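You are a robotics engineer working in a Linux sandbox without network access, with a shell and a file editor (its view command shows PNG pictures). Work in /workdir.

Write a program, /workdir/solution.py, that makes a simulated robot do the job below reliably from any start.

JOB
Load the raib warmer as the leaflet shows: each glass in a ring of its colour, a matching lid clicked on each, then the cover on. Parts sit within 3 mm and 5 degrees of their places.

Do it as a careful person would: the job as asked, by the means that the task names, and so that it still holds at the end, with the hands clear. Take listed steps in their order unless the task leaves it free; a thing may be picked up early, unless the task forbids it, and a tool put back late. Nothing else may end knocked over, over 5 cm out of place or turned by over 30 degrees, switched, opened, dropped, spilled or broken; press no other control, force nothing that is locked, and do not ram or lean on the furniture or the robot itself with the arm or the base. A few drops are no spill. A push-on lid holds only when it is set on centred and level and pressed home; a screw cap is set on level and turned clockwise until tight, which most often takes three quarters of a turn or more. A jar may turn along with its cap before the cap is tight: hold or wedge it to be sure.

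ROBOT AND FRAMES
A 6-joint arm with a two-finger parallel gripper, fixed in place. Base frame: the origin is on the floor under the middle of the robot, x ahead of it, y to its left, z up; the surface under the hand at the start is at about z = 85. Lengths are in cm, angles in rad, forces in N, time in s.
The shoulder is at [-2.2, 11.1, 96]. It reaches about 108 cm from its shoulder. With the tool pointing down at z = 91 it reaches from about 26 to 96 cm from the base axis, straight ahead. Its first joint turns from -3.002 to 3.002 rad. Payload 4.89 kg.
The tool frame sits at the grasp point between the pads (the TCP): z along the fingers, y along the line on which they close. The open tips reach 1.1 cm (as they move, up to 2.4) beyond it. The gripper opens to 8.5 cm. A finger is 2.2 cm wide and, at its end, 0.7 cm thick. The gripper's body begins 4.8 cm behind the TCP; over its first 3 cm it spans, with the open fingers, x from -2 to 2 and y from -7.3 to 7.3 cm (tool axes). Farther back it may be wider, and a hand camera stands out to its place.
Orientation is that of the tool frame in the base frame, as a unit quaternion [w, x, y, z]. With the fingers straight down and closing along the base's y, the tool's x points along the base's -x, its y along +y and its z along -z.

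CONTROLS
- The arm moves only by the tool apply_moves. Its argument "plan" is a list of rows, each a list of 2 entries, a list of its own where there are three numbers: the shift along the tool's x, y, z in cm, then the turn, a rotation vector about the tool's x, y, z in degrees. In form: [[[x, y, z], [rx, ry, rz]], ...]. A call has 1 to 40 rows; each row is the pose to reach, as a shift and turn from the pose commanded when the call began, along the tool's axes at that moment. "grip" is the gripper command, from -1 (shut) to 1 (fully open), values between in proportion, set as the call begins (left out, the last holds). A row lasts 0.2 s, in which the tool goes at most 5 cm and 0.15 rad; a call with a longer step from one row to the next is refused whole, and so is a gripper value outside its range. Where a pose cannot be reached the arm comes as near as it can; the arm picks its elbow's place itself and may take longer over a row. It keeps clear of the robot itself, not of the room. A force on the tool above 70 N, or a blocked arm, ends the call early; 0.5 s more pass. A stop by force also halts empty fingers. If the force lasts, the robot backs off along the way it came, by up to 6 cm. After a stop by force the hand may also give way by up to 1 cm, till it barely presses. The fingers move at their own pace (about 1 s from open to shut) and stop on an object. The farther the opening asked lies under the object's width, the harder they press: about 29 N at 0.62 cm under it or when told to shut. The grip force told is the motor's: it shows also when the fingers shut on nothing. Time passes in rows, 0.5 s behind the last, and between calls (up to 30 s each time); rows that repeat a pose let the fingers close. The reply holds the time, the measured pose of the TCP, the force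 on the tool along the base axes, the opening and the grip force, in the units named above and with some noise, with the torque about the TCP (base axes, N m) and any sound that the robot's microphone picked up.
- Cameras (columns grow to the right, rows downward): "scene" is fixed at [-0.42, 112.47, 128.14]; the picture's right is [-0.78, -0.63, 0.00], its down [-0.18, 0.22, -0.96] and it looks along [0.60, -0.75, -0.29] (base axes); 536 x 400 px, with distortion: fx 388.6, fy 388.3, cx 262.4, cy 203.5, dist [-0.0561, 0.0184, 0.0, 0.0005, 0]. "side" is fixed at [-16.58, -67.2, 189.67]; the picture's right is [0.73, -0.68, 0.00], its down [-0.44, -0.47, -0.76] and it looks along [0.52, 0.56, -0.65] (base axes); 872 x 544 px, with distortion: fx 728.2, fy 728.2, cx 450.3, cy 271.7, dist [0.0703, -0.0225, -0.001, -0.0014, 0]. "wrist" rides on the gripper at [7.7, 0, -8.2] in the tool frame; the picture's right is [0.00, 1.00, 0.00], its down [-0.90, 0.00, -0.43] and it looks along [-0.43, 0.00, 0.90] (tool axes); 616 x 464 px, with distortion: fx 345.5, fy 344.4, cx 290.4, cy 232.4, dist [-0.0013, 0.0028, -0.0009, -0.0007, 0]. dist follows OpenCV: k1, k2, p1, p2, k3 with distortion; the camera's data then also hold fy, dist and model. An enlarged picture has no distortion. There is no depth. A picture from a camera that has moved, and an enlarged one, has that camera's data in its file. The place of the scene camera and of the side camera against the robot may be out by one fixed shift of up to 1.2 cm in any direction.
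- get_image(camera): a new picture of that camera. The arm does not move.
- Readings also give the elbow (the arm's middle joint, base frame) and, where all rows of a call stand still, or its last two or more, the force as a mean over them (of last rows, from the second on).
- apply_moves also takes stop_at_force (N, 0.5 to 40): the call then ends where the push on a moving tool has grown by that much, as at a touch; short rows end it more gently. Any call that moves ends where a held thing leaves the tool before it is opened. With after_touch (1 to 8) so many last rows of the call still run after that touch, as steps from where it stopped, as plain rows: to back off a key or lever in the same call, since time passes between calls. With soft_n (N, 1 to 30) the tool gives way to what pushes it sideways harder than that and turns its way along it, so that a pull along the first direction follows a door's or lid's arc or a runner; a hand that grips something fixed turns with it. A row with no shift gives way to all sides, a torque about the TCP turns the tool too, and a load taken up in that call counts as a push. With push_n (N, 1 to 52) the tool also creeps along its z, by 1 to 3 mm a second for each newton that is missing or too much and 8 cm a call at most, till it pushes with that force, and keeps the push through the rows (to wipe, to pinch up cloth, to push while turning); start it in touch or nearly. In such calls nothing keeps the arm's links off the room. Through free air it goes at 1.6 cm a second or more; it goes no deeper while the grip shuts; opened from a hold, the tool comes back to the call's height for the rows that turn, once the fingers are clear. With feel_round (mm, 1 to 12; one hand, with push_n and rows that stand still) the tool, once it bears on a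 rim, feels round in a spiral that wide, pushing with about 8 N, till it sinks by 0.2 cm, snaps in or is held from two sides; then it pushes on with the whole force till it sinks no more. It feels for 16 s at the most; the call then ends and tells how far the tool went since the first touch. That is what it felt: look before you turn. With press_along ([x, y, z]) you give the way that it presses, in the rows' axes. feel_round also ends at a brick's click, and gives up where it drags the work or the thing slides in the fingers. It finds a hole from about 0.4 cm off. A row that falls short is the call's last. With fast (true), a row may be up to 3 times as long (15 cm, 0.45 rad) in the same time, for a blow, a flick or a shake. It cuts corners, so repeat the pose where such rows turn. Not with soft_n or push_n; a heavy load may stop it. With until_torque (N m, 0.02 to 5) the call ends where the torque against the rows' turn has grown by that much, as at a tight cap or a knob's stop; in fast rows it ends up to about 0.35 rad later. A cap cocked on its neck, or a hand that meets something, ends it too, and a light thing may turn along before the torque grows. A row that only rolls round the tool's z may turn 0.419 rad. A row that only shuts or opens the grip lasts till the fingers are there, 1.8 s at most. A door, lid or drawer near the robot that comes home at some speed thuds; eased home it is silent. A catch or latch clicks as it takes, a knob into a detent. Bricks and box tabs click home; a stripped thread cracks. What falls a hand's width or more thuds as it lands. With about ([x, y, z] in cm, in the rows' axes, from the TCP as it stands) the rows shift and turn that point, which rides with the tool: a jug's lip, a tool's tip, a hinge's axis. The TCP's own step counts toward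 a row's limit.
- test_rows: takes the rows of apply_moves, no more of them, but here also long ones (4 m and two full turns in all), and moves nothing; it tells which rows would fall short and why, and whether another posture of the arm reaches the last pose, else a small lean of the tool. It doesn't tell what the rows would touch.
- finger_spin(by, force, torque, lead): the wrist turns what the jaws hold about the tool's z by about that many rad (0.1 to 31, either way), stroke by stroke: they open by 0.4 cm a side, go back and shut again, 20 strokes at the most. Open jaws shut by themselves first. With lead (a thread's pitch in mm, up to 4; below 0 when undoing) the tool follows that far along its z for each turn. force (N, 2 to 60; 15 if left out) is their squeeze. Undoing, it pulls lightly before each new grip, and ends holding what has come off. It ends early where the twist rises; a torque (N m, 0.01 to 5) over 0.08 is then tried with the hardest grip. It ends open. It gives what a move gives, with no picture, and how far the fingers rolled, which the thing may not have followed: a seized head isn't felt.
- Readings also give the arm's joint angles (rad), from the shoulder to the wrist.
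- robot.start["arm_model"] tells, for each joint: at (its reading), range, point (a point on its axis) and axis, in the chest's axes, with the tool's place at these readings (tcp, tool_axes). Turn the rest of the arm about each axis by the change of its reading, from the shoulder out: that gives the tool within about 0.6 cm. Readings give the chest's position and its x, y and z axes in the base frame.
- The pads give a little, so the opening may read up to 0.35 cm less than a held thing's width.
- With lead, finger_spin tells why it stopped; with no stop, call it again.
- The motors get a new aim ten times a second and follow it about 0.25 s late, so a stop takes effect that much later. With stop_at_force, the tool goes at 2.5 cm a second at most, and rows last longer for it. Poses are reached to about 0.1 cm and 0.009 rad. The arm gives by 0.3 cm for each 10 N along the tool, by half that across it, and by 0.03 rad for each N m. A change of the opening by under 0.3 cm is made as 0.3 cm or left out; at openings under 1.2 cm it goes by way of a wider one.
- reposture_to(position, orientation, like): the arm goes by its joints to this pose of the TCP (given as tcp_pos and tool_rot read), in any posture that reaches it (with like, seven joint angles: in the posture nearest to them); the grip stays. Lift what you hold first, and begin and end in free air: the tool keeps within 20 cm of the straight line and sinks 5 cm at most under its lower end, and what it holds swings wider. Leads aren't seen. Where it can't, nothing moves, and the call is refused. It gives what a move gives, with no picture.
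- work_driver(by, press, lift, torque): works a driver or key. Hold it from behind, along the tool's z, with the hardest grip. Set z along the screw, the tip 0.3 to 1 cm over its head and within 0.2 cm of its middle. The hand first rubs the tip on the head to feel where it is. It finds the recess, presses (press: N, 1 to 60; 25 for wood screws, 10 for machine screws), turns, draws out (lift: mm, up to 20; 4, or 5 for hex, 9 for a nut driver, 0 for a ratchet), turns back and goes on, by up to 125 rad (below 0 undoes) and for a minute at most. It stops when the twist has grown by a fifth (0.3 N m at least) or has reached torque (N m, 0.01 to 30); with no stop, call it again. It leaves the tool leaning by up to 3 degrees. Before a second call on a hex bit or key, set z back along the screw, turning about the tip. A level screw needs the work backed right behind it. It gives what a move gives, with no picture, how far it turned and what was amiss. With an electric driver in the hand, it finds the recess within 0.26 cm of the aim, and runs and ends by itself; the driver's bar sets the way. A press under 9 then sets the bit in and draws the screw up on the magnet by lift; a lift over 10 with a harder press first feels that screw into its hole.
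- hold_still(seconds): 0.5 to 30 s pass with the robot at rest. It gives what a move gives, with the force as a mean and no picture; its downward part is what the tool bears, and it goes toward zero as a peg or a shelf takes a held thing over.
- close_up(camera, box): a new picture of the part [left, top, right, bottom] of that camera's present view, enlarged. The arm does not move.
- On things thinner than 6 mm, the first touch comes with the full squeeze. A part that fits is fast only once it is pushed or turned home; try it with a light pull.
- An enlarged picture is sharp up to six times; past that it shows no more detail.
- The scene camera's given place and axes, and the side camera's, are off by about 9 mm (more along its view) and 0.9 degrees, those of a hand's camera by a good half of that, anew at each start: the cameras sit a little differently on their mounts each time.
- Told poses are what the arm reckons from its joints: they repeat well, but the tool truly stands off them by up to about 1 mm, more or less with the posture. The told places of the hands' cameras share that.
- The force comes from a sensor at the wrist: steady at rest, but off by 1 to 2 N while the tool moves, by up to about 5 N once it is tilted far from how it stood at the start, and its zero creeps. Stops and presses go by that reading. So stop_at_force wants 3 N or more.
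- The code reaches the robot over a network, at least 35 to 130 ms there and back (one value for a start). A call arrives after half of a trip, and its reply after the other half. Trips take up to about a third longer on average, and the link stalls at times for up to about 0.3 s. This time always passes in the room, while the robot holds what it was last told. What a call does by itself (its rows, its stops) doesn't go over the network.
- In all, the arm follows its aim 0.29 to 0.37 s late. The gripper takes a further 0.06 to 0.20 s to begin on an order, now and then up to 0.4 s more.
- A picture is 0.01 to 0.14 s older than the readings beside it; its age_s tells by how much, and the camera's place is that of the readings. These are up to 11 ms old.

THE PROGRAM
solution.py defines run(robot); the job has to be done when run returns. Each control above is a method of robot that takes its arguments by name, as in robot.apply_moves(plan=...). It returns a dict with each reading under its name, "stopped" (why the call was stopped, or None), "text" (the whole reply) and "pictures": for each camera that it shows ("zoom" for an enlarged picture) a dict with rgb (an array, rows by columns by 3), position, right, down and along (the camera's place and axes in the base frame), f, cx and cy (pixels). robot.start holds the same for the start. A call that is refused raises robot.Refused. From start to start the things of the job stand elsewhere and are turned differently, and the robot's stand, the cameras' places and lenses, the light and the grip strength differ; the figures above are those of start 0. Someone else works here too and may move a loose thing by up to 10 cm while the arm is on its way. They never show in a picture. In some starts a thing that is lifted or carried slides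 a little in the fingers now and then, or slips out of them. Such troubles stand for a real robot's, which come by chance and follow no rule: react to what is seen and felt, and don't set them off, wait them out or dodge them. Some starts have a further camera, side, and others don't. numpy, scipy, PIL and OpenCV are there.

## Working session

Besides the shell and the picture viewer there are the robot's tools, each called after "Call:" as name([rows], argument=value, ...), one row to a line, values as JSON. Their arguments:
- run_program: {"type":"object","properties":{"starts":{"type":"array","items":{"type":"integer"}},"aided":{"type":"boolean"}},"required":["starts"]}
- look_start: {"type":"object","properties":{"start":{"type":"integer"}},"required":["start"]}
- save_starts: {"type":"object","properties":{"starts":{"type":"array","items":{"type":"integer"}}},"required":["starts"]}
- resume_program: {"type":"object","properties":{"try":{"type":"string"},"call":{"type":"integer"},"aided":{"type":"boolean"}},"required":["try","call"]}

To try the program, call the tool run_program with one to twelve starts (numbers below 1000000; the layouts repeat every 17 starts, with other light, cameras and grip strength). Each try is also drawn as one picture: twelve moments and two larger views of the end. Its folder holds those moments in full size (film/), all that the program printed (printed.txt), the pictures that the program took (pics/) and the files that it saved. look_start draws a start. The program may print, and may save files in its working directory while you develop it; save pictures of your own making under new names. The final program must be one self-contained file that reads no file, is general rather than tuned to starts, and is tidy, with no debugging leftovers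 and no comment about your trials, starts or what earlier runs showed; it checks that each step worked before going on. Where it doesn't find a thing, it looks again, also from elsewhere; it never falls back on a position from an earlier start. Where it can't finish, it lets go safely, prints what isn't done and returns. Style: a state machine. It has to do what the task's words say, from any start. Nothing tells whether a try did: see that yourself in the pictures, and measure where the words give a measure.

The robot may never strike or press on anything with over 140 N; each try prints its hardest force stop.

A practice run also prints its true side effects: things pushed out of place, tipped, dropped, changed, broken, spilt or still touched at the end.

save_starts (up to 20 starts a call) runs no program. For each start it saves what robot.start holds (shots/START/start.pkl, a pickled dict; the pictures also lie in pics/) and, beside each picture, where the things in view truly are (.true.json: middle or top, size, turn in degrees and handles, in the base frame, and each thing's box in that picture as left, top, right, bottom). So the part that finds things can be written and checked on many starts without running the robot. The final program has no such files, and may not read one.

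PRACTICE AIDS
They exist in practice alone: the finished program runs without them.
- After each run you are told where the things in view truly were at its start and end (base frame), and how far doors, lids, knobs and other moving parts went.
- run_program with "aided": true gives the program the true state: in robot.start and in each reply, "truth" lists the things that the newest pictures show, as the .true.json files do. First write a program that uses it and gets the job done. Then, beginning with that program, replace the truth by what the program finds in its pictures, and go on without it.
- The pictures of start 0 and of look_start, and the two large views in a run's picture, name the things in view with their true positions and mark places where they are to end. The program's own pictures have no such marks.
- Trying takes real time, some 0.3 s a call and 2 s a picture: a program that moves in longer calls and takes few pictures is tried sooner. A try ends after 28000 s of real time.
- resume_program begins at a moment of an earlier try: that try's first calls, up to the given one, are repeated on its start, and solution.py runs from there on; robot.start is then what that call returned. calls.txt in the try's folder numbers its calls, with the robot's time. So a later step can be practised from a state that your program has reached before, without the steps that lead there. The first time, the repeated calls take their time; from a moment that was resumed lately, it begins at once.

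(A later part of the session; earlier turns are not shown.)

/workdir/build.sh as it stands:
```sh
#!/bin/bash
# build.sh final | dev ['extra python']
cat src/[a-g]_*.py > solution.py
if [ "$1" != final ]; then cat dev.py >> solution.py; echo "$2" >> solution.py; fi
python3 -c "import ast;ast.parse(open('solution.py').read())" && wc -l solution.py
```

Call:
resume_program(try="017_start129", call=346, aided=true)

```text
start 129: the program ran to its end; ended at 750 s after 41 calls; force stops 0; side effects: none; picture: runs/023_start129/film.png
truly, at the start (base frame, cm): raib warmer middle [69.2, 21.5, 88.5], turned -90.0 degrees; white raib glass middle [70.5, 5.4, 89.3], turned -34.0 degrees; pink raib glass middle [77.4, 4.0, 89.3], turned -90.0 degrees; green raib glass middle [77.4, -4.0, 89.3], turned -90.0 degrees; pink raib glass middle [69.2, -4.0, 89.3], turned -90.0 degrees; green raib glass middle [69.2, -12.0, 89.3], turned -90.0 degrees; pink raib glass middle [77.4, -12.0, 89.3], turned -90.0 degrees; green raib glass middle [87.5, -19.7, 87.3], turned -93.0 degrees; warmer cover middle [69.2, 47.0, 91.2], turned -90.0 degrees; white lid middle [61.1, 70.4, 86.3], turned -164.0 degrees; pink lid middle [72.7, 74.6, 85.6], turned -116.0 degrees; green lid middle [74.8, 62.5, 86.8], turned 74.0 degrees; pink lid middle [56.7, -12.3, 86.7], turned 40.0 degrees; green lid middle [59.9, 3.9, 86.8], turned -99.0 degrees; pink lid middle [70.5, -19.0, 86.8], turned 153.0 degrees; green lid middle [55.2, -20.8, 86.3], turned 166.0 degrees
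truly, at the end (base frame, cm): raib warmer middle [69.2, 21.5, 88.5], turned -90.0 degrees; white raib glass middle [69.2, 21.4, 92.5], turned -33.0 degrees; pink raib glass middle [69.2, 14.6, 92.5], turned -59.0 degrees; green raib glass middle [69.1, 28.4, 92.5], turned 180.0 degrees; pink raib glass middle [63.2, 25.0, 92.5], turned -94.0 degrees; green raib glass middle [63.2, 18.0, 92.5], turned -90.0 degrees; pink raib glass middle [75.2, 24.9, 92.5], turned -91.0 degrees; green raib glass middle [75.2, 18.0, 92.5], turned 160.0 degrees; warmer cover middle [69.2, 47.0, 91.2], turned -90.0 degrees; white lid middle [69.2, 21.4, 95.5], turned 178.0 degrees; pink lid middle [34.5, 24.7, 85.6], turned -158.0 degrees; green lid middle [74.8, 62.5, 86.8], turned 74.0 degrees; pink lid middle [69.2, 14.6, 95.5], turned 56.0 degrees; green lid middle [59.9, 3.9, 86.8], turned -99.0 degrees; pink lid middle [63.2, 25.0, 95.5], turned 158.0 degrees; green lid middle [55.2, -20.8, 86.3], turned 166.0 degrees
END done 10 calls 387 clock 749.7 troubles 1
```

```bash
cd /workdir && cat runs/023_start129/dev.txt | cut -c1-170 | head -60
```

```text
study [347] 0.3s pink lid [ 56.65 -12.39  86.57] err [-0.05 -0.09 -0.13] tilt 24/25
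   there True s0.88 moved [-0.02 -0.01  0.  ] err [-0.06 -0.1  -0.12] tilt 24/25
approach [355] 0.1s pink lid [ 56.64 -12.4   86.58] err [-0.06 -0.1  -0.12] tilt 24/25
   ~ 360 [ 55.97 -12.36  88.09] F [-0.7, -0.8, 0.2] gap 6.33 []
   there True s0.98 moved [-0.09 -0.03  0.  ] err [-0.16 -0.13 -0.12] tilt 24/25
grip [357] 0.1s gap 5.05 lean 24 pitch 0 roll -52
   hold s0.85 change [-0.01  0.   -0.18] 0.0 err [-0.14  0.    0.11] tilt 0/3
TROUBLE in aim call 366 its glass is not where it was
pink lid: its glass is not where it was
recover [366] 0.0s 
   warmer False s0.93 moved [0. 0. 0.] err [-3.03  3.87  0.04] tilt 0/0
   warmer True s0.77 moved [-0.07 -0.03  0.  ] err [-0.04 -0.11  0.04] tilt 0/0
follow_warmer [366] 2.0s 
   hold s0.90 change [ 0.02  0.   -0.03] 0.6 err [-0.23 -0.13  0.12] tilt 1/3
aim [376] 0.1s goal [69.17 14.39 94.84] glass err [-0.03 -0.11  0.04] tilt 0/0
   ~ 380 [69.22 14.47 97.15] F [-0.4, -0.8, 0.9] gap 5.05 ['stopped in row 10:']
set_in [378] 0.0s 
   ~ 381 [69.35 14.5  96.83] F [-0.2, -0.4, -1.3] gap 5.05 ['heard: snap', 'stopped in row 11:']
press_held [380] 0.0s 
   inspect s0.91 off [ 0.01 -0.01  0.07] err [-0.07 -0.16  0.06] tilt 2/0
check [385] 0.0s 
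Not done: the pink lid is not in its place.
Not done: the green lid is not in its place.
Not done: the green lid is not in its place.
Not done: the green lid is not in its place.
Not done: the cover is not in its place.
END done 10 calls 387 clock 749.7
```

```bash
cd /workdir && ./build.sh dev && cp -r src src_bak4
```

```text
1713 solution.py
```

Call:
run_program(starts=[155,156,157,158,159,160,161,162,163,164,166,167], aided=true)

```text
start 155: the program ran to its end; ended at 822 s after 417 calls; force stops 0; side effects: none; picture: runs/024_start155/film.png
truly, at the start (base frame, cm): raib warmer middle [73.5, 15.9, 88.5], turned 4.0 degrees; white raib glass middle [69.2, -1.0, 89.3], turned -90.0 degrees; pink raib glass middle [77.4, -2.2, 89.3], turned -134.0 degrees; green raib glass middle [77.4, -9.0, 89.3], turned -90.0 degrees; pink raib glass middle [69.2, -9.0, 89.3], turned -90.0 degrees; green raib glass middle [69.5, -15.5, 89.3], turned -175.0 degrees; pink raib glass middle [77.4, -17.0, 89.3], turned -90.0 degrees; green raib glass middle [87.4, -24.7, 87.3], turned -92.0 degrees; warmer cover middle [69.2, 42.0, 91.2], turned -90.0 degrees; white lid middle [61.0, 58.5, 86.8], turned -90.0 degrees; pink lid middle [77.4, 58.5, 86.8], turned -90.0 degrees; green lid middle [68.3, 64.0, 86.7], turned -58.0 degrees; pink lid middle [58.1, -24.9, 86.8], turned 126.0 degrees; green lid middle [61.0, -1.0, 86.8], turned -90.0 degrees; pink lid middle [67.1, -25.8, 86.8], turned 147.0 degrees; green lid middle [58.6, -11.6, 86.8], turned -45.0 degrees
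truly, at the end (base frame, cm): raib warmer middle [73.5, 15.9, 88.5], turned 4.0 degrees; white raib glass middle [73.5, 15.9, 92.5], turned -71.0 degrees; pink raib glass middle [80.3, 16.3, 92.5], turned -104.0 degrees; green raib glass middle [66.5, 15.5, 92.5], turned -84.0 degrees; pink raib glass middle [69.6, 21.6, 92.5], turned -130.0 degrees; green raib glass middle [76.6, 22.1, 92.5], turned -150.0 degrees; pink raib glass middle [70.3, 9.7, 92.5], turned -85.0 degrees; green raib glass middle [77.3, 10.2, 92.5], turned 146.0 degrees; warmer cover middle [73.4, 16.0, 94.4], turned -90.0 degrees; white lid middle [73.5, 15.9, 95.5], turned -90.0 degrees; pink lid middle [69.6, 21.6, 95.5], turned -81.0 degrees; green lid middle [66.5, 15.5, 95.5], turned -167.0 degrees; pink lid middle [80.3, 16.3, 95.5], turned 110.0 degrees; green lid middle [76.6, 22.1, 95.5], turned -95.0 degrees; pink lid middle [70.3, 9.7, 95.5], turned 148.0 degrees; green lid middle [77.3, 10.2, 95.5], turned -110.0 degrees
END done 15 calls 417 clock 821.6 troubles 0

start 156: the program ran to its end; ended at 634 s after 355 calls; force stops 0; side effects: none; picture: runs/024_start156/film.png
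truly, at the start (base frame, cm): raib warmer middle [79.2, 16.5, 88.5], turned -90.0 degrees; white raib glass middle [79.2, -1.0, 89.3], turned -90.0 degrees; pink raib glass middle [87.4, -1.0, 89.3], turned -90.0 degrees; green raib glass middle [87.4, -9.0, 89.3], turned -90.0 degrees; pink raib glass middle [79.8, -8.1, 89.3], turned 92.0 degrees; green raib glass middle [79.2, -15.0, 89.3], turned 176.0 degrees; pink raib glass middle [87.4, -17.0, 89.3], turned -90.0 degrees; green raib glass middle [86.6, -23.7, 89.3], turned 4.0 degrees; warmer cover middle [79.2, 42.0, 91.2], turned -90.0 degrees; white lid middle [76.5, 57.8, 86.8], turned -5.0 degrees; pink lid middle [87.4, 58.5, 86.8], turned -90.0 degrees; green lid middle [76.0, 68.4, 85.6], turned 5.0 degrees; pink lid middle [71.0, -9.0, 86.8], turned -90.0 degrees; green lid middle [71.0, -1.0, 86.8], turned -90.0 degrees; pink lid middle [73.6, -21.8, 86.8], turned 12.0 degrees; green lid middle [63.9, -17.7, 85.6], turned 58.0 degrees
truly, at the end (base frame, cm): raib warmer middle [79.2, 16.5, 88.5], turned -90.0 degrees; white raib glass middle [79.2, 16.6, 92.5], turned -89.0 degrees; pink raib glass middle [85.1, 20.1, 92.5], turned -89.0 degrees; green raib glass middle [73.1, 13.1, 92.5], turned -61.0 degrees; pink raib glass middle [73.2, 20.0, 92.5], turned 92.0 degrees; green raib glass middle [85.1, 13.2, 92.5], turned 176.0 degrees; pink raib glass middle [79.2, 9.7, 92.5], turned -91.0 degrees; green raib glass middle [79.2, 23.6, 92.5], turned 33.0 degrees; warmer cover middle [79.3, 16.6, 94.4], turned -89.0 degrees; white lid middle [79.2, 16.6, 95.5], turned -4.0 degrees; pink lid middle [73.2, 20.0, 95.5], turned -99.0 degrees; green lid middle [79.2, 23.6, 95.5], turned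 16.0 degrees; pink lid middle [85.1, 20.1, 95.5], turned -84.0 degrees; green lid middle [73.1, 13.1, 95.5], turned -140.0 degrees; pink lid middle [79.2, 9.7, 95.5], turned 27.0 degrees; green lid middle [85.1, 13.2, 95.5], turned -2.0 degrees
END done 15 calls 355 clock 634.1 troubles 0

start 157: the program ran to its end; ended at 676 s after 359 calls; force stops 0; side effects: none; picture: runs/024_start157/film.png
truly, at the start (base frame, cm): raib warmer middle [69.2, 26.5, 88.5], turned -90.0 degrees; white raib glass middle [69.2, 9.0, 89.3], turned -90.0 degrees; pink raib glass middle [77.4, 9.0, 89.3], turned -90.0 degrees; green raib glass middle [79.8, 0.7, 89.3], turned -36.0 degrees; pink raib glass middle [69.2, 1.0, 89.3], turned -90.0 degrees; green raib glass middle [69.2, -7.0, 89.3], turned -90.0 degrees; pink raib glass middle [77.4, -7.0, 89.3], turned -90.0 degrees; green raib glass middle [78.0, -17.8, 89.3], turned -54.0 degrees; warmer cover middle [69.2, 52.0, 91.2], turned -90.0 degrees; white lid middle [61.0, 68.5, 86.8], turned -90.0 degrees; pink lid middle [76.9, 74.2, 86.6], turned -77.0 degrees; green lid middle [60.7, 76.6, 85.6], turned 36.0 degrees; pink lid middle [61.9, 1.8, 86.8], turned 8.0 degrees; green lid middle [61.0, 9.0, 86.8], turned -90.0 degrees; pink lid middle [69.1, -14.4, 86.8], turned 45.0 degrees; green lid middle [46.2, -1.6, 85.6], turned 168.0 degrees
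truly, at the end (base frame, cm): raib warmer middle [69.1, 26.5, 88.5], turned -90.0 degrees; white raib glass middle [69.1, 26.6, 92.5], turned -88.0 degrees; pink raib glass middle [69.1, 19.8, 92.5], turned -59.0 degrees; green raib glass middle [69.1, 33.4, 92.5], turned -113.0 degrees; pink raib glass middle [63.1, 30.1, 92.5], turned -90.0 degrees; green raib glass middle [75.1, 23.2, 92.5], turned -91.0 degrees; pink raib glass middle [75.0, 30.1, 92.5], turned -90.0 degrees; green raib glass middle [63.1, 23.1, 92.5], turned 6.0 degrees; warmer cover middle [69.1, 26.8, 94.4], turned -90.0 degrees; white lid middle [69.1, 26.6, 95.5], turned -90.0 degrees; pink lid middle [75.0, 30.1, 95.5], turned 21.0 degrees; green lid middle [75.1, 23.2, 95.5], turned -15.0 degrees; pink lid middle [63.1, 30.1, 95.5], turned -38.0 degrees; green lid middle [69.1, 33.4, 95.5], turned -27.0 degrees; pink lid middle [69.1, 19.8, 95.5], turned 61.0 degrees; green lid middle [63.1, 23.1, 95.5], turned 109.0 degrees
END done 15 calls 359 clock 676.2 troubles 0

start 158: the program ran to its end; ended at 705 s after 355 calls; force stops 0; side effects: none; picture: runs/024_start158/film.png
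truly, at the start (base frame, cm): raib warmer middle [54.9, 42.9, 88.5], turned -45.0 degrees; white raib glass middle [67.3, 30.5, 89.3], turned -45.0 degrees; pink raib glass middle [73.1, 36.3, 89.3], turned -45.0 degrees; green raib glass middle [78.8, 30.7, 89.3], turned -45.0 degrees; pink raib glass middle [73.0, 24.9, 89.3], turned -45.0 degrees; green raib glass middle [77.6, 19.7, 89.3], turned -126.0 degrees; pink raib glass middle [84.4, 25.0, 89.3], turned -45.0 degrees; green raib glass middle [87.8, 18.7, 89.3], turned 81.0 degrees; warmer cover middle [30.5, 55.9, 91.2], turned 42.0 degrees; white lid middle [17.1, 83.6, 85.6], turned -54.0 degrees; pink lid middle [26.8, 82.4, 86.5], turned -131.0 degrees; green lid middle [11.4, 78.3, 85.6], turned 39.0 degrees; pink lid middle [61.7, 6.9, 85.6], turned 115.0 degrees; green lid middle [63.0, 22.6, 86.8], turned 80.0 degrees; pink lid middle [81.1, 10.4, 86.8], turned -45.0 degrees; green lid middle [75.5, 3.8, 86.5], turned 72.0 degrees
truly, at the end (base frame, cm): raib warmer middle [55.0, 42.9, 88.5], turned -45.0 degrees; white raib glass middle [54.9, 43.0, 92.5], turned -35.0 degrees; pink raib glass middle [48.4, 41.1, 92.5], turned -32.0 degrees; green raib glass middle [50.0, 47.8, 92.5], turned -130.0 degrees; pink raib glass middle [59.9, 38.0, 92.5], turned -46.0 degrees; green raib glass middle [53.2, 36.2, 92.5], turned -128.0 degrees; pink raib glass middle [56.6, 49.6, 92.5], turned -48.0 degrees; green raib glass middle [61.7, 44.7, 92.5], turned 109.0 degrees; warmer cover middle [55.0, 42.9, 94.4], turned 41.0 degrees; white lid middle [54.9, 43.0, 95.5], turned -56.0 degrees; pink lid middle [59.9, 38.0, 95.5], turned -158.0 degrees; green lid middle [61.7, 44.7, 95.5], turned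 -4.0 degrees; pink lid middle [56.6, 49.6, 95.5], turned 66.0 degrees; green lid middle [50.0, 47.8, 95.5], turned 143.0 degrees; pink lid middle [48.4, 41.1, 95.5], turned -54.0 degrees; green lid middle [53.2, 36.2, 95.5], turned -76.0 degrees
END done 15 calls 355 clock 705.2 troubles 0

start 159: the program ran to its end; ended at 254 s after 143 calls; force stops 0; side effects: none; picture: runs/024_start159/film.png
truly, at the start (base frame, cm): raib warmer middle [69.2, 26.5, 88.5], turned -90.0 degrees; white raib glass middle [66.6, 8.0, 89.3], turned 67.0 degrees; pink raib glass middle [77.4, 9.0, 89.3], turned -90.0 degrees; green raib glass middle [68.3, 0.0, 89.3], turned 2.0 degrees; pink raib glass middle [51.3, -18.9, 87.3], turned -91.0 degrees; green raib glass middle [87.5, -15.7, 87.3], turned 91.0 degrees; pink raib glass middle [77.4, -7.0, 89.3], turned -90.0 degrees; green raib glass middle [76.0, 1.3, 89.3], turned 71.0 degrees; warmer cover middle [69.2, 52.0, 91.2], turned -90.0 degrees; white lid middle [61.3, 74.9, 86.4], turned -77.0 degrees; pink lid middle [77.4, 68.5, 86.8], turned -90.0 degrees; green lid middle [68.9, 72.3, 86.8], turned -124.0 degrees; pink lid middle [46.8, -8.1, 85.6], turned -179.0 degrees; green lid middle [57.7, 9.0, 86.8], turned -165.0 degrees; pink lid middle [64.7, -18.2, 86.8], turned -33.0 degrees; green lid middle [60.0, -8.5, 86.8], turned 0.0 degrees
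truly, at the end (base frame, cm): raib warmer middle [69.2, 26.5, 88.5], turned -90.0 degrees; white raib glass middle [66.6, 8.0, 89.3], turned 67.0 degrees; pink raib glass middle [77.4, 9.0, 89.3], turned -90.0 degrees; green raib glass middle [68.3, 0.0, 89.3], turned 2.0 degrees; pink raib glass middle [51.3, -18.9, 87.3], turned -91.0 degrees; green raib glass middle [87.5, -15.7, 87.3], turned 91.0 degrees; pink raib glass middle [77.4, -7.0, 89.3], turned -90.0 degrees; green raib glass middle [76.0, 1.3, 89.3], turned 71.0 degrees; warmer cover middle [69.2, 52.0, 91.2], turned -90.0 degrees; white lid middle [61.3, 74.9, 86.4], turned -77.0 degrees; pink lid middle [77.4, 68.5, 86.8], turned -90.0 degrees; green lid middle [68.9, 72.3, 86.8], turned -124.0 degrees; pink lid middle [46.8, -8.1, 85.6], turned -179.0 degrees; green lid middle [57.7, 9.0, 86.8], turned -165.0 degrees; pink lid middle [64.7, -18.2, 86.8], turned -33.0 degrees; green lid middle [60.0, -8.5, 86.8], turned 0.0 degrees
END done 0 calls 143 clock 253.7 troubles 8

start 160: the program ran to its end; ended at 730 s after 380 calls; force stops 0; side effects: none; picture: runs/024_start160/film.png
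truly, at the start (base frame, cm): raib warmer middle [64.2, 11.5, 88.5], turned -90.0 degrees; white raib glass middle [64.2, -6.0, 89.3], turned -90.0 degrees; pink raib glass middle [81.8, -5.1, 87.3], turned -90.0 degrees; green raib glass middle [74.8, -14.7, 89.3], turned -91.0 degrees; pink raib glass middle [67.3, -12.1, 89.3], turned -95.0 degrees; green raib glass middle [64.2, -22.0, 89.3], turned -90.0 degrees; pink raib glass middle [72.4, -24.8, 89.3], turned -21.0 degrees; green raib glass middle [73.3, -33.9, 89.3], turned 96.0 degrees; warmer cover middle [64.2, 37.0, 91.2], turned -90.0 degrees; white lid middle [67.2, 65.0, 85.6], turned -50.0 degrees; pink lid middle [72.4, 53.5, 86.8], turned -90.0 degrees; green lid middle [57.0, 53.9, 86.8], turned 117.0 degrees; pink lid middle [44.3, -32.4, 85.6], turned -29.0 degrees; green lid middle [56.0, -6.0, 86.8], turned -90.0 degrees; pink lid middle [60.1, -31.4, 86.8], turned -176.0 degrees; green lid middle [51.0, -17.8, 86.4], turned 129.0 degrees
truly, at the end (base frame, cm): raib warmer middle [64.2, 11.5, 88.5], turned -90.0 degrees; white raib glass middle [64.3, 11.5, 92.5], turned -89.0 degrees; pink raib glass middle [70.1, 14.9, 92.5], turned 34.0 degrees; green raib glass middle [64.3, 18.4, 92.5], turned 178.0 degrees; pink raib glass middle [58.3, 14.9, 92.5], turned -94.0 degrees; green raib glass middle [70.1, 8.0, 92.5], turned -78.0 degrees; pink raib glass middle [64.2, 4.5, 92.5], turned -57.0 degrees; green raib glass middle [58.3, 8.0, 92.5], turned 157.0 degrees; warmer cover middle [64.2, 11.5, 94.4], turned -90.0 degrees; white lid middle [64.3, 11.5, 95.5], turned -53.0 degrees; pink lid middle [58.3, 14.9, 95.5], turned -92.0 degrees; green lid middle [58.3, 8.0, 95.5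], turned -122.0 degrees; pink lid middle [64.2, 4.5, 95.5], turned -30.0 degrees; green lid middle [64.3, 18.4, 95.5], turned 0.0 degrees; pink lid middle [70.1, 14.9, 95.5], turned -116.0 degrees; green lid middle [70.1, 8.0, 95.5], turned 83.0 degrees
END done 15 calls 380 clock 730.5 troubles 0

start 161: the program ran to its end; ended at 1311 s after 610 calls; force stops 0; side effects: none; picture: runs/024_start161/film.png
truly, at the start (base frame, cm): raib warmer middle [64.2, 11.5, 88.5], turned -90.0 degrees; white raib glass middle [64.2, -6.0, 89.3], turned -90.0 degrees; pink raib glass middle [72.4, -4.4, 89.3], turned -27.0 degrees; green raib glass middle [71.3, -13.7, 89.3], turned 44.0 degrees; pink raib glass middle [62.7, -18.9, 89.3], turned 109.0 degrees; green raib glass middle [67.3, -29.4, 89.3], turned 138.0 degrees; pink raib glass middle [72.4, -22.0, 89.3], turned -90.0 degrees; green raib glass middle [81.5, -32.9, 87.3], turned -87.0 degrees; warmer cover middle [64.2, 37.0, 91.2], turned -90.0 degrees; white lid middle [56.0, 53.5, 86.8], turned -90.0 degrees; pink lid middle [62.3, 61.6, 85.6], turned -173.0 degrees; green lid middle [66.3, 52.3, 86.8], turned 174.0 degrees; pink lid middle [56.0, -14.0, 86.8], turned -90.0 degrees; green lid middle [56.0, -6.0, 86.8], turned -90.0 degrees; pink lid middle [59.7, -30.0, 86.8], turned -90.0 degrees; green lid middle [53.3, -22.1, 86.8], turned -65.0 degrees
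truly, at the end (base frame, cm): raib warmer middle [64.2, 11.6, 88.5], turned -90.0 degrees; white raib glass middle [64.1, 11.7, 92.5], turned -92.0 degrees; pink raib glass middle [64.3, 4.7, 92.5], turned -66.0 degrees; green raib glass middle [64.1, 18.6, 92.5], turned 74.0 degrees; pink raib glass middle [70.1, 15.1, 92.5], turned 149.0 degrees; green raib glass middle [58.2, 8.2, 92.5], turned 149.0 degrees; pink raib glass middle [58.3, 15.0, 92.5], turned -90.0 degrees; green raib glass middle [70.1, 8.1, 92.5], turned -73.0 degrees; warmer cover middle [64.2, 11.9, 94.4], turned -90.0 degrees; white lid middle [64.1, 11.7, 95.5], turned -33.0 degrees; pink lid middle [64.3, 4.7, 95.5], turned -178.0 degrees; green lid middle [70.1, 8.1, 95.5], turned 50.0 degrees; pink lid middle [58.3, 15.0, 95.5], turned -93.0 degrees; green lid middle [64.1, 18.6, 95.5], turned -88.0 degrees; pink lid middle [70.1, 15.1, 95.5], turned -101.0 degrees; green lid middle [58.2, 8.2, 95.5], turned -96.0 degrees
END done 15 calls 610 clock 1310.9 troubles 3

start 162: the program ran to its end; ended at 716 s after 342 calls; force stops 0; side effects: none; picture: runs/024_start162/film.png
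truly, at the start (base frame, cm): raib warmer middle [57.6, 27.7, 88.5], turned -2.0 degrees; white raib glass middle [64.2, 9.0, 89.3], turned -90.0 degrees; pink raib glass middle [71.1, 9.4, 89.3], turned 114.0 degrees; green raib glass middle [75.0, -0.1, 89.3], turned -93.0 degrees; pink raib glass middle [64.2, 1.0, 89.3], turned -90.0 degrees; green raib glass middle [64.2, -7.0, 89.3], turned -90.0 degrees; pink raib glass middle [74.0, -11.6, 89.3], turned -141.0 degrees; green raib glass middle [66.6, -13.8, 89.3], turned -110.0 degrees; warmer cover middle [64.2, 52.0, 91.2], turned -90.0 degrees; white lid middle [61.6, 68.2, 86.8], turned 8.0 degrees; pink lid middle [72.4, 68.5, 86.8], turned -90.0 degrees; green lid middle [68.7, 80.6, 85.6], turned -84.0 degrees; pink lid middle [51.9, -15.7, 86.8], turned -21.0 degrees; green lid middle [55.0, 2.8, 86.8], turned -102.0 degrees; pink lid middle [59.7, -15.0, 86.8], turned -90.0 degrees; green lid middle [40.8, -1.3, 85.6], turned 165.0 degrees
truly, at the end (base frame, cm): raib warmer middle [57.6, 27.7, 88.5], turned -2.0 degrees; white raib glass middle [57.7, 27.7, 92.5], turned -80.0 degrees; pink raib glass middle [54.0, 21.8, 92.5], turned 134.0 degrees; green raib glass middle [61.2, 33.7, 92.5], turned 148.0 degrees; pink raib glass middle [64.4, 27.6, 92.5], turned -74.0 degrees; green raib glass middle [50.8, 27.9, 92.5], turned -49.0 degrees; pink raib glass middle [54.3, 33.7, 92.5], turned -133.0 degrees; green raib glass middle [60.8, 21.7, 92.5], turned -110.0 degrees; warmer cover middle [57.7, 27.8, 94.4], turned -90.0 degrees; white lid middle [57.7, 27.7, 95.5], turned 5.0 degrees; pink lid middle [54.3, 33.7, 95.5], turned -75.0 degrees; green lid middle [61.2, 33.7, 95.5], turned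 -96.0 degrees; pink lid middle [64.4, 27.6, 95.5], turned -23.0 degrees; green lid middle [60.8, 21.7, 95.5], turned -97.0 degrees; pink lid middle [54.0, 21.8, 95.5], turned -93.0 degrees; green lid middle [50.8, 27.9, 95.5], turned 170.0 degrees
END done 15 calls 342 clock 716.0 troubles 0

start 163: the program ran to its end; ended at 813 s after 417 calls; force stops 0; side effects: none; picture: runs/024_start163/film.png
truly, at the start (base frame, cm): raib warmer middle [69.2, 21.5, 88.5], turned -90.0 degrees; white raib glass middle [70.5, 5.4, 89.3], turned -34.0 degrees; pink raib glass middle [77.4, 4.0, 89.3], turned -90.0 degrees; green raib glass middle [77.4, -4.0, 89.3], turned -90.0 degrees; pink raib glass middle [69.2, -4.0, 89.3], turned -90.0 degrees; green raib glass middle [69.2, -12.0, 89.3], turned -90.0 degrees; pink raib glass middle [77.4, -12.0, 89.3], turned -90.0 degrees; green raib glass middle [87.5, -19.6, 87.3], turned -93.0 degrees; warmer cover middle [69.2, 47.0, 91.2], turned -90.0 degrees; white lid middle [61.1, 70.5, 86.3], turned -164.0 degrees; pink lid middle [72.7, 74.6, 85.6], turned -116.0 degrees; green lid middle [74.8, 62.5, 86.8], turned 74.0 degrees; pink lid middle [56.7, -12.3, 86.7], turned 40.0 degrees; green lid middle [59.9, 3.9, 86.8], turned -99.0 degrees; pink lid middle [70.5, -19.0, 86.8], turned 153.0 degrees; green lid middle [55.3, -20.8, 86.3], turned 166.0 degrees
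truly, at the end (base frame, cm): raib warmer middle [69.2, 21.5, 88.5], turned -90.0 degrees; white raib glass middle [69.3, 21.5, 92.5], turned -33.0 degrees; pink raib glass middle [63.2, 24.9, 92.5], turned -90.0 degrees; green raib glass middle [69.1, 28.4, 92.5], turned -180.0 degrees; pink raib glass middle [75.1, 25.1, 92.5], turned -105.0 degrees; green raib glass middle [63.1, 18.1, 92.5], turned -89.0 degrees; pink raib glass middle [69.1, 14.7, 92.5], turned -59.0 degrees; green raib glass middle [75.1, 18.2, 92.5], turned 158.0 degrees; warmer cover middle [69.2, 21.6, 94.4], turned -90.0 degrees; white lid middle [69.3, 21.5, 95.5], turned 177.0 degrees; pink lid middle [63.2, 24.9, 95.5], turned -175.0 degrees; green lid middle [69.1, 28.4, 95.5], turned -87.0 degrees; pink lid middle [75.1, 25.1, 95.5], turned 29.0 degrees; green lid middle [63.1, 18.1, 95.5], turned -99.0 degrees; pink lid middle [69.1, 14.7, 95.5], turned 168.0 degrees; green lid middle [75.1, 18.2, 95.5], turned -160.0 degrees
END done 15 calls 417 clock 812.7 troubles 0

start 164: the program ran to its end; ended at 724 s after 374 calls; force stops 0; side effects: none; picture: runs/024_start164/film.png
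truly, at the start (base frame, cm): raib warmer middle [69.2, 26.5, 88.5], turned -90.0 degrees; white raib glass middle [70.1, -11.2, 89.3], turned -47.0 degrees; pink raib glass middle [77.4, 9.0, 89.3], turned -90.0 degrees; green raib glass middle [67.1, 9.6, 89.3], turned -9.0 degrees; pink raib glass middle [69.2, 1.0, 89.3], turned -90.0 degrees; green raib glass middle [63.2, -12.4, 89.3], turned 3.0 degrees; pink raib glass middle [78.6, -12.5, 89.3], turned 46.0 degrees; green raib glass middle [71.5, -18.5, 89.3], turned -88.0 degrees; warmer cover middle [69.2, 52.0, 91.2], turned -90.0 degrees; white lid middle [65.3, 67.9, 86.8], turned 136.0 degrees; pink lid middle [62.7, 80.7, 85.6], turned -164.0 degrees; green lid middle [75.4, 74.5, 86.5], turned 98.0 degrees; pink lid middle [60.4, -1.5, 86.8], turned -156.0 degrees; green lid middle [56.4, 7.7, 86.6], turned -58.0 degrees; pink lid middle [57.6, -19.8, 86.5], turned 21.0 degrees; green lid middle [49.5, -3.6, 85.6], turned 27.0 degrees
truly, at the end (base frame, cm): raib warmer middle [69.2, 26.5, 88.5], turned -90.0 degrees; white raib glass middle [69.2, 26.4, 92.5], turned -47.0 degrees; pink raib glass middle [75.3, 29.9, 92.5], turned -90.0 degrees; green raib glass middle [75.1, 23.0, 92.5], turned -29.0 degrees; pink raib glass middle [63.3, 29.9, 92.5], turned -76.0 degrees; green raib glass middle [63.3, 23.1, 92.5], turned 2.0 degrees; pink raib glass middle [69.2, 19.5, 92.5], turned 75.0 degrees; green raib glass middle [69.3, 33.3, 92.5], turned -59.0 degrees; warmer cover middle [69.2, 26.4, 94.4], turned -90.0 degrees; white lid middle [69.2, 26.4, 95.5], turned 136.0 degrees; pink lid middle [63.3, 29.9, 95.5], turned 138.0 degrees; green lid middle [63.3, 23.1, 95.5], turned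 111.0 degrees; pink lid middle [69.2, 19.5, 95.5], turned -141.0 degrees; green lid middle [75.1, 23.0, 95.5], turned -84.0 degrees; pink lid middle [75.3, 29.9, 95.5], turned 147.0 degrees; green lid middle [69.3, 33.3, 95.5], turned 107.0 degrees
END done 15 calls 374 clock 723.8 troubles 0

start 166: the program ran to its end; ended at 725 s after 349 calls; force stops 0; side effects: none; picture: runs/024_start166/film.png
truly, at the start (base frame, cm): raib warmer middle [77.2, 25.4, 88.5], turned 1.0 degrees; white raib glass middle [74.2, 9.0, 89.3], turned -90.0 degrees; pink raib glass middle [82.4, 9.0, 89.3], turned -90.0 degrees; green raib glass middle [83.4, 2.3, 89.3], turned 110.0 degrees; pink raib glass middle [74.2, 1.0, 89.3], turned -90.0 degrees; green raib glass middle [74.2, -7.0, 89.3], turned -90.0 degrees; pink raib glass middle [85.9, -8.7, 89.3], turned 48.0 degrees; green raib glass middle [83.7, -17.7, 89.3], turned 104.0 degrees; warmer cover middle [74.2, 52.0, 91.2], turned -90.0 degrees; white lid middle [66.4, 79.9, 85.6], turned -61.0 degrees; pink lid middle [82.4, 68.5, 86.8], turned -90.0 degrees; green lid middle [74.2, 68.5, 86.8], turned -90.0 degrees; pink lid middle [61.7, 1.5, 86.7], turned 112.0 degrees; green lid middle [66.0, 9.0, 86.8], turned -90.0 degrees; pink lid middle [72.2, -15.5, 86.8], turned 128.0 degrees; green lid middle [62.4, -7.1, 86.8], turned 54.0 degrees
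truly, at the end (base frame, cm): raib warmer middle [77.2, 25.4, 88.5], turned 1.0 degrees; white raib glass middle [77.3, 25.4, 92.5], turned -89.0 degrees; pink raib glass middle [73.6, 31.4, 92.5], turned -90.0 degrees; green raib glass middle [83.4, 2.3, 89.3], turned 110.0 degrees; pink raib glass middle [73.7, 19.3, 92.5], turned -70.0 degrees; green raib glass middle [74.2, -7.0, 89.3], turned -90.0 degrees; pink raib glass middle [46.5, -16.1, 87.3], turned 155.0 degrees; green raib glass middle [83.7, -17.7, 89.3], turned 104.0 degrees; warmer cover middle [74.2, 52.0, 91.2], turned -90.0 degrees; white lid middle [66.4, 79.9, 85.6], turned -61.0 degrees; pink lid middle [82.4, 68.5, 86.8], turned -90.0 degrees; green lid middle [74.2, 68.5, 86.8], turned -90.0 degrees; pink lid middle [61.7, 1.5, 86.7], turned 112.0 degrees; green lid middle [66.0, 9.0, 86.8], turned -90.0 degrees; pink lid middle [72.2, -15.5, 86.8], turned 128.0 degrees; green lid middle [62.4, -7.1, 86.8], turned 54.0 degrees
END done 3 calls 349 clock 725.4 troubles 9

start 167: the program ran to its end; ended at 863 s after 438 calls; force stops 0; side effects: none; picture: runs/024_start167/film.png
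truly, at the start (base frame, cm): raib warmer middle [74.2, 11.5, 88.5], turned -90.0 degrees; white raib glass middle [74.2, -6.0, 89.3], turned -90.0 degrees; pink raib glass middle [85.9, -6.3, 89.3], turned -49.0 degrees; green raib glass middle [82.4, -14.0, 89.3], turned -90.0 degrees; pink raib glass middle [56.6, -33.2, 87.3], turned 90.0 degrees; green raib glass middle [78.1, -24.4, 89.3], turned 176.0 degrees; pink raib glass middle [91.7, -25.9, 87.3], turned -94.0 degrees; green raib glass middle [74.9, -14.0, 89.3], turned -131.0 degrees; warmer cover middle [74.2, 37.0, 91.2], turned -90.0 degrees; white lid middle [66.0, 53.5, 86.8], turned -90.0 degrees; pink lid middle [72.5, 68.2, 85.6], turned 3.0 degrees; green lid middle [81.1, 53.2, 86.8], turned -156.0 degrees; pink lid middle [56.9, -13.5, 85.6], turned 84.0 degrees; green lid middle [67.3, -7.1, 86.8], turned 11.0 degrees; pink lid middle [71.2, -32.4, 86.8], turned 106.0 degrees; green lid middle [62.6, -26.1, 86.8], turned 78.0 degrees
truly, at the end (base frame, cm): raib warmer middle [74.2, 11.5, 88.5], turned -90.0 degrees; white raib glass middle [74.3, 11.5, 92.5], turned -89.0 degrees; pink raib glass middle [68.2, 15.0, 92.5], turned -49.0 degrees; green raib glass middle [68.2, 8.1, 92.5], turned -60.0 degrees; pink raib glass middle [80.2, 14.9, 92.5], turned 145.0 degrees; green raib glass middle [80.1, 8.1, 92.5], turned 176.0 degrees; pink raib glass middle [74.2, 4.6, 92.5], turned 4.0 degrees; green raib glass middle [74.2, 18.6, 92.5], turned -100.0 degrees; warmer cover middle [74.3, 11.4, 94.4], turned -89.0 degrees; white lid middle [74.3, 11.5, 95.5], turned -89.0 degrees; pink lid middle [68.2, 15.0, 95.5], turned -41.0 degrees; green lid middle [80.1, 8.1, 95.5], turned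 -65.0 degrees; pink lid middle [74.2, 4.6, 95.5], turned 100.0 degrees; green lid middle [74.2, 18.6, 95.5], turned 38.0 degrees; pink lid middle [80.2, 14.9, 95.5], turned 169.0 degrees; green lid middle [68.2, 8.1, 95.5], turned 46.0 degrees
END done 15 calls 438 clock 863.0 troubles 0
```

```bash
cd /workdir && cat runs/024_start159/dev.txt | cut -c1-150 | head -20; echo; cat runs/024_start166/dev.txt | grep -v "^      " | cut -c1-170 | sed -n '20,110p'
```

```text
find_warmer [0] 0.1s 
TROUBLE in calibrate call 16 the views of the warmer do not agree
white glass: the views of the warmer do not agree
recover [16] 0.0s 
find_warmer [18] 0.1s 
TROUBLE in calibrate call 34 the views of the warmer do not agree
white glass: the views of the warmer do not agree
recover [34] 0.0s 
find_warmer [36] 0.0s 
TROUBLE in calibrate call 52 the views of the warmer do not agree
white glass: the views of the warmer do not agree
recover [52] 0.0s 
find_warmer [54] 0.1s 
TROUBLE in calibrate call 70 the views of the warmer do not agree
white glass: the views of the warmer do not agree
recover [70] 0.0s 
find_warmer [72] 0.0s 
TROUBLE in calibrate call 88 the views of the warmer do not agree
white glass: the views of the warmer do not agree
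recover [88] 0.0s 

   there True s0.92 moved [-0.09 -0.02 -0.01] err [-0.08 -0.11  0.02] tilt 0/0
grip [60] 0.2s gap 4.59 lean 15 pitch 15 roll -17
   ~ 67 [ 83.57  -6.51 101.56] F [-1.0, 0.5, 1.6] gap 0.17 ['stopped in row 6: the held thing left the tool; the commande']
TROUBLE in aim call 67 the arm was stopped (stopped in row 6: the held thing left the tool; the commanded pose is now the measured one)
pink glass: the arm was stopped (stopped in row 6: the held thing left the tool; the commanded pose is now the measured one)
recover [67] 0.0s 
relocate [69] 9.2s 
   ~ 78 [82.25  8.87 98.78] F [-1.3, 1.0, 1.4] gap 8.51 []
   there True s0.87 moved [ 0.03  0.11 -0.  ] err [ 0.02 -0.12  0.03] tilt 0/0
approach [76] 0.4s pink glass [82.42  8.88 89.33] err [ 0.02 -0.12  0.03] tilt 0/0
   ~ 82 [82.16  8.95 91.26] F [-1.1, 0.6, 2.3] gap 5.91 []
   there True s0.85 moved [-0.07  0.05 -0.01] err [-0.04 -0.07  0.02] tilt 0/0
grip [79] 0.3s gap 4.59 lean 15 pitch 15 roll 17
   hold s0.71 change [-0.27  0.    0.26] 0.2 err [ 0.33 -0.13 -0.19] tilt 0/0
   warmer True s0.79 moved [ 0.03 -0.02  0.  ] err [ 0.11 -0.14  0.03] tilt 0/0
aim [85] 0.3s goal [73.76 31.2  89.43]
   ~ 89 [73.36 31.39 94.49] F [-0.4, 0.7, 2.3] gap 4.59 ['stopped in row 17:']
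set_in [87] 0.0s 
   inspect s0.80 off [-0.21 -0.    0.12] err [-0.03 -0.2   0.15] tilt 0/0
check [92] 0.1s 
   there True s0.92 moved [-0.04  0.08  0.  ] err [ 0.02 -0.12  0.03] tilt 0/0
approach [94] 0.1s pink glass [74.22  0.88 89.33] err [ 0.02 -0.12  0.03] tilt 0/0
   ~ 99 [74.24  0.9  91.41] F [-0.4, 1.0, 0.8] gap 5.87 []
   there True s0.96 moved [-0.04  0.04 -0.01] err [-0.02 -0.09  0.02] tilt 0/0
grip [96] 0.1s gap 4.59 lean 0 pitch 0 roll 9
   hold s0.79 change [ 0.   -0.   -0.03] 0.7 err [ 0.01 -0.05  0.03] tilt 1/0
   warmer True s0.85 moved [-0.09  0.03  0.  ] err [ 0.03 -0.11  0.03] tilt 0/0
aim [102] 0.3s goal [73.85 19.25 89.43]
   ~ 106 [73.88 19.27 94.65] F [-0.7, 1.4, 2.0] gap 4.59 ['stopped in row 16:']
set_in [104] 0.0s 
   inspect s0.77 off [-0.13 -0.06  0.16] err [ 0.03 -0.1   0.18] tilt 0/0
check [109] 0.1s 
   ~ 114 [ 84.17  -1.03 101.99] F [-2.1, 0.1, 2.9] gap 8.51 []
study [111] 0.4s pink glass [91.25 -7.72 87.14] err [ 0.15 -0.22 -0.16] tilt 90/90
   ~ 123 [91.43 -7.71 95.62] F [-0.7, 0.6, 2.3] gap 8.51 []
   there True s0.95 moved [-0.02  0.    0.  ] err [ 0.13 -0.21 -0.16] tilt 90/90
approach [121] 0.1s pink glass [91.23 -7.71 87.14] err [ 0.13 -0.21 -0.16] tilt 90/90
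   ~ 127 [91.38 -7.79 88.06] F [-0.8, 0.7, 1.6] gap 5.87 []
   there True s0.94 moved [ 0.02 -0.05  0.  ] err [ 0.15 -0.26 -0.16] tilt 90/90
grip [124] 0.1s gap 4.52 lean 16 pitch 105 roll -16
aim [130] 0.0s 
   hold s0.84 change [-0.01 -0.   -0.05] 0.5 err [ 0.16 -0.21 -0.05] tilt 90/91
   ~ 136 [ 44.07 -21.79  88.1 ] F [0.0, 1.2, 0.9] gap 4.52 ['stopped in row 9: ']
park [130] 0.7s tilt 90 lean 16
study [139] 0.3s pink glass [ 44.19 -21.65  87.14] err [-0.01 -0.15 -0.16] tilt 91/90
   there True s0.95 moved [ 0.01 -0.03  0.  ] err [-0.   -0.18 -0.15] tilt 91/90
approach [146] 0.2s pink glass [ 44.2  -21.68  87.15] err [-0.   -0.18 -0.15] tilt 91/90
   ~ 152 [ 44.07 -22.11  88.08] F [-0.2, 1.0, 1.1] gap 5.91 []
   there True s0.97 moved [-0.02 -0.03  0.  ] err [-0.02 -0.22 -0.15] tilt 91/90
grip [149] 0.1s gap 4.49 lean 5 pitch 95 roll 65
aim [155] 0.0s 
   hold s0.96 change [-0.03 -0.   -0.42] 0.1 err [ 0.14 -0.25  0.29] tilt 90/90
   ~ 159 [ 43.98 -22.12  88.13] F [-0.3, 1.1, 0.5] gap 4.49 ['stopped in row 7: ']
park [155] 0.2s tilt 90 lean 5
study [162] 0.3s pink glass [ 44.2  -21.69  87.34] err [ 0.   -0.09  0.04] tilt 91/90
   there True s0.94 moved [ 0.    0.01 -0.  ] err [ 0.01 -0.08  0.04] tilt 91/90
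approach [169] 0.2s pink glass [ 44.21 -21.68  87.34] err [ 0.01 -0.08  0.04] tilt 91/90
   ~ 175 [ 44.07 -22.09  88.29] F [-0.1, 1.6, 1.4] gap 5.91 []
   there True s0.96 moved [ 0.    0.03 -0.  ] err [ 0.01 -0.05  0.04] tilt 91/90
grip [172] 0.1s gap 4.49 lean 4 pitch 95 roll 63
aim [178] 0.0s 
   hold s0.92 change [ 0.01 -0.    0.03] 0.3 err [ 0.22 -0.08  0.08] tilt 90/89
   ~ 182 [ 44.01 -22.06  88.44] F [-0.4, 0.9, 1.1] gap 4.49 ['stopped in row 8: ']
park [178] 0.3s tilt 90 lean 5
study [185] 0.4s pink glass [ 44.21 -21.73  87.2 ] err [ 0.01 -0.13 -0.1 ] tilt 90/90
   there True s0.99 moved [-0.    0.02 -0.  ] err [ 0.01 -0.11 -0.1 ] tilt 90/90
approach [192] 0.2s pink glass [ 44.21 -21.71  87.2 ] err [ 0.01 -0.11 -0.1 ] tilt 90/90
   ~ 198 [ 44.06 -22.09  88.17] F [-0.6, 0.8, 0.8] gap 5.91 []
   there True s0.95 moved [-0.01 -0.05 -0.  ] err [ 0.   -0.16 -0.1 ] tilt 90/90
grip [195] 0.1s gap 4.49 lean 6 pitch 95 roll 65
aim [201] 0.0s 
   hold s0.96 change [-0.01  0.   -0.37] 1.1 err [ 0.15 -0.11  0.32] tilt 91/90
   ~ 205 [ 43.97 -22.14  88.22] F [-0.3, 0.7, 0.7] gap 4.49 ['stopped in row 6: ']
park [201] 0.2s tilt 90 lean 6
study [208] 0.3s pink glass [ 44.13 -21.82  87.32] err [ 0.03 -0.12  0.02] tilt 91/90
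   there True s0.92 moved [-0.01  0.01 -0.  ] err [ 0.02 -0.11  0.01] tilt 91/90
approach [215] 0.2s pink glass [ 44.12 -21.81  87.31] err [ 0.02 -0.11  0.01] tilt 91/90
   ~ 221 [ 44.04 -22.27  88.24] F [-0.5, 1.0, 0.4] gap 5.91 []
   there True s0.97 moved [ 0.    0.02 -0.  ] err [ 0.02 -0.09  0.01] tilt 91/90
grip [218] 0.1s gap 4.52 lean 4 pitch 95 roll 64
aim [224] 0.0s 
   hold s0.92 change [-0.37 -0.    0.08] 0.6 err [ 0.07 -0.46 -0.01] tilt 90/89
   ~ 228 [ 44.09 -21.89  88.3 ] F [-0.3, 0.8, 1.1] gap 4.52 ['stopped in row 9: ']
park [224] 0.3s tilt 90 lean 5
study [231] 0.4s pink glass [ 44.24 -21.41  87.22] err [ 0.04 -0.11 -0.08] tilt 90/90
   there True s0.99 moved [-0.01  0.01  0.  ] err [ 0.03 -0.1  -0.07] tilt 90/90
approach [238] 0.2s pink glass [ 44.23 -21.4   87.23] err [ 0.03 -0.1  -0.07] tilt 90/90
   ~ 244 [ 44.06 -21.72  88.06] F [-0.5, 1.4, 0.6] gap 5.91 []
   there True s0.94 moved [-0.03 -0.05  0.  ] err [-0.   -0.15 -0.07] tilt 90/90
grip [241] 0.1s gap 4.49 lean 5 pitch 95 roll 65
aim [247] 0.0s 
```

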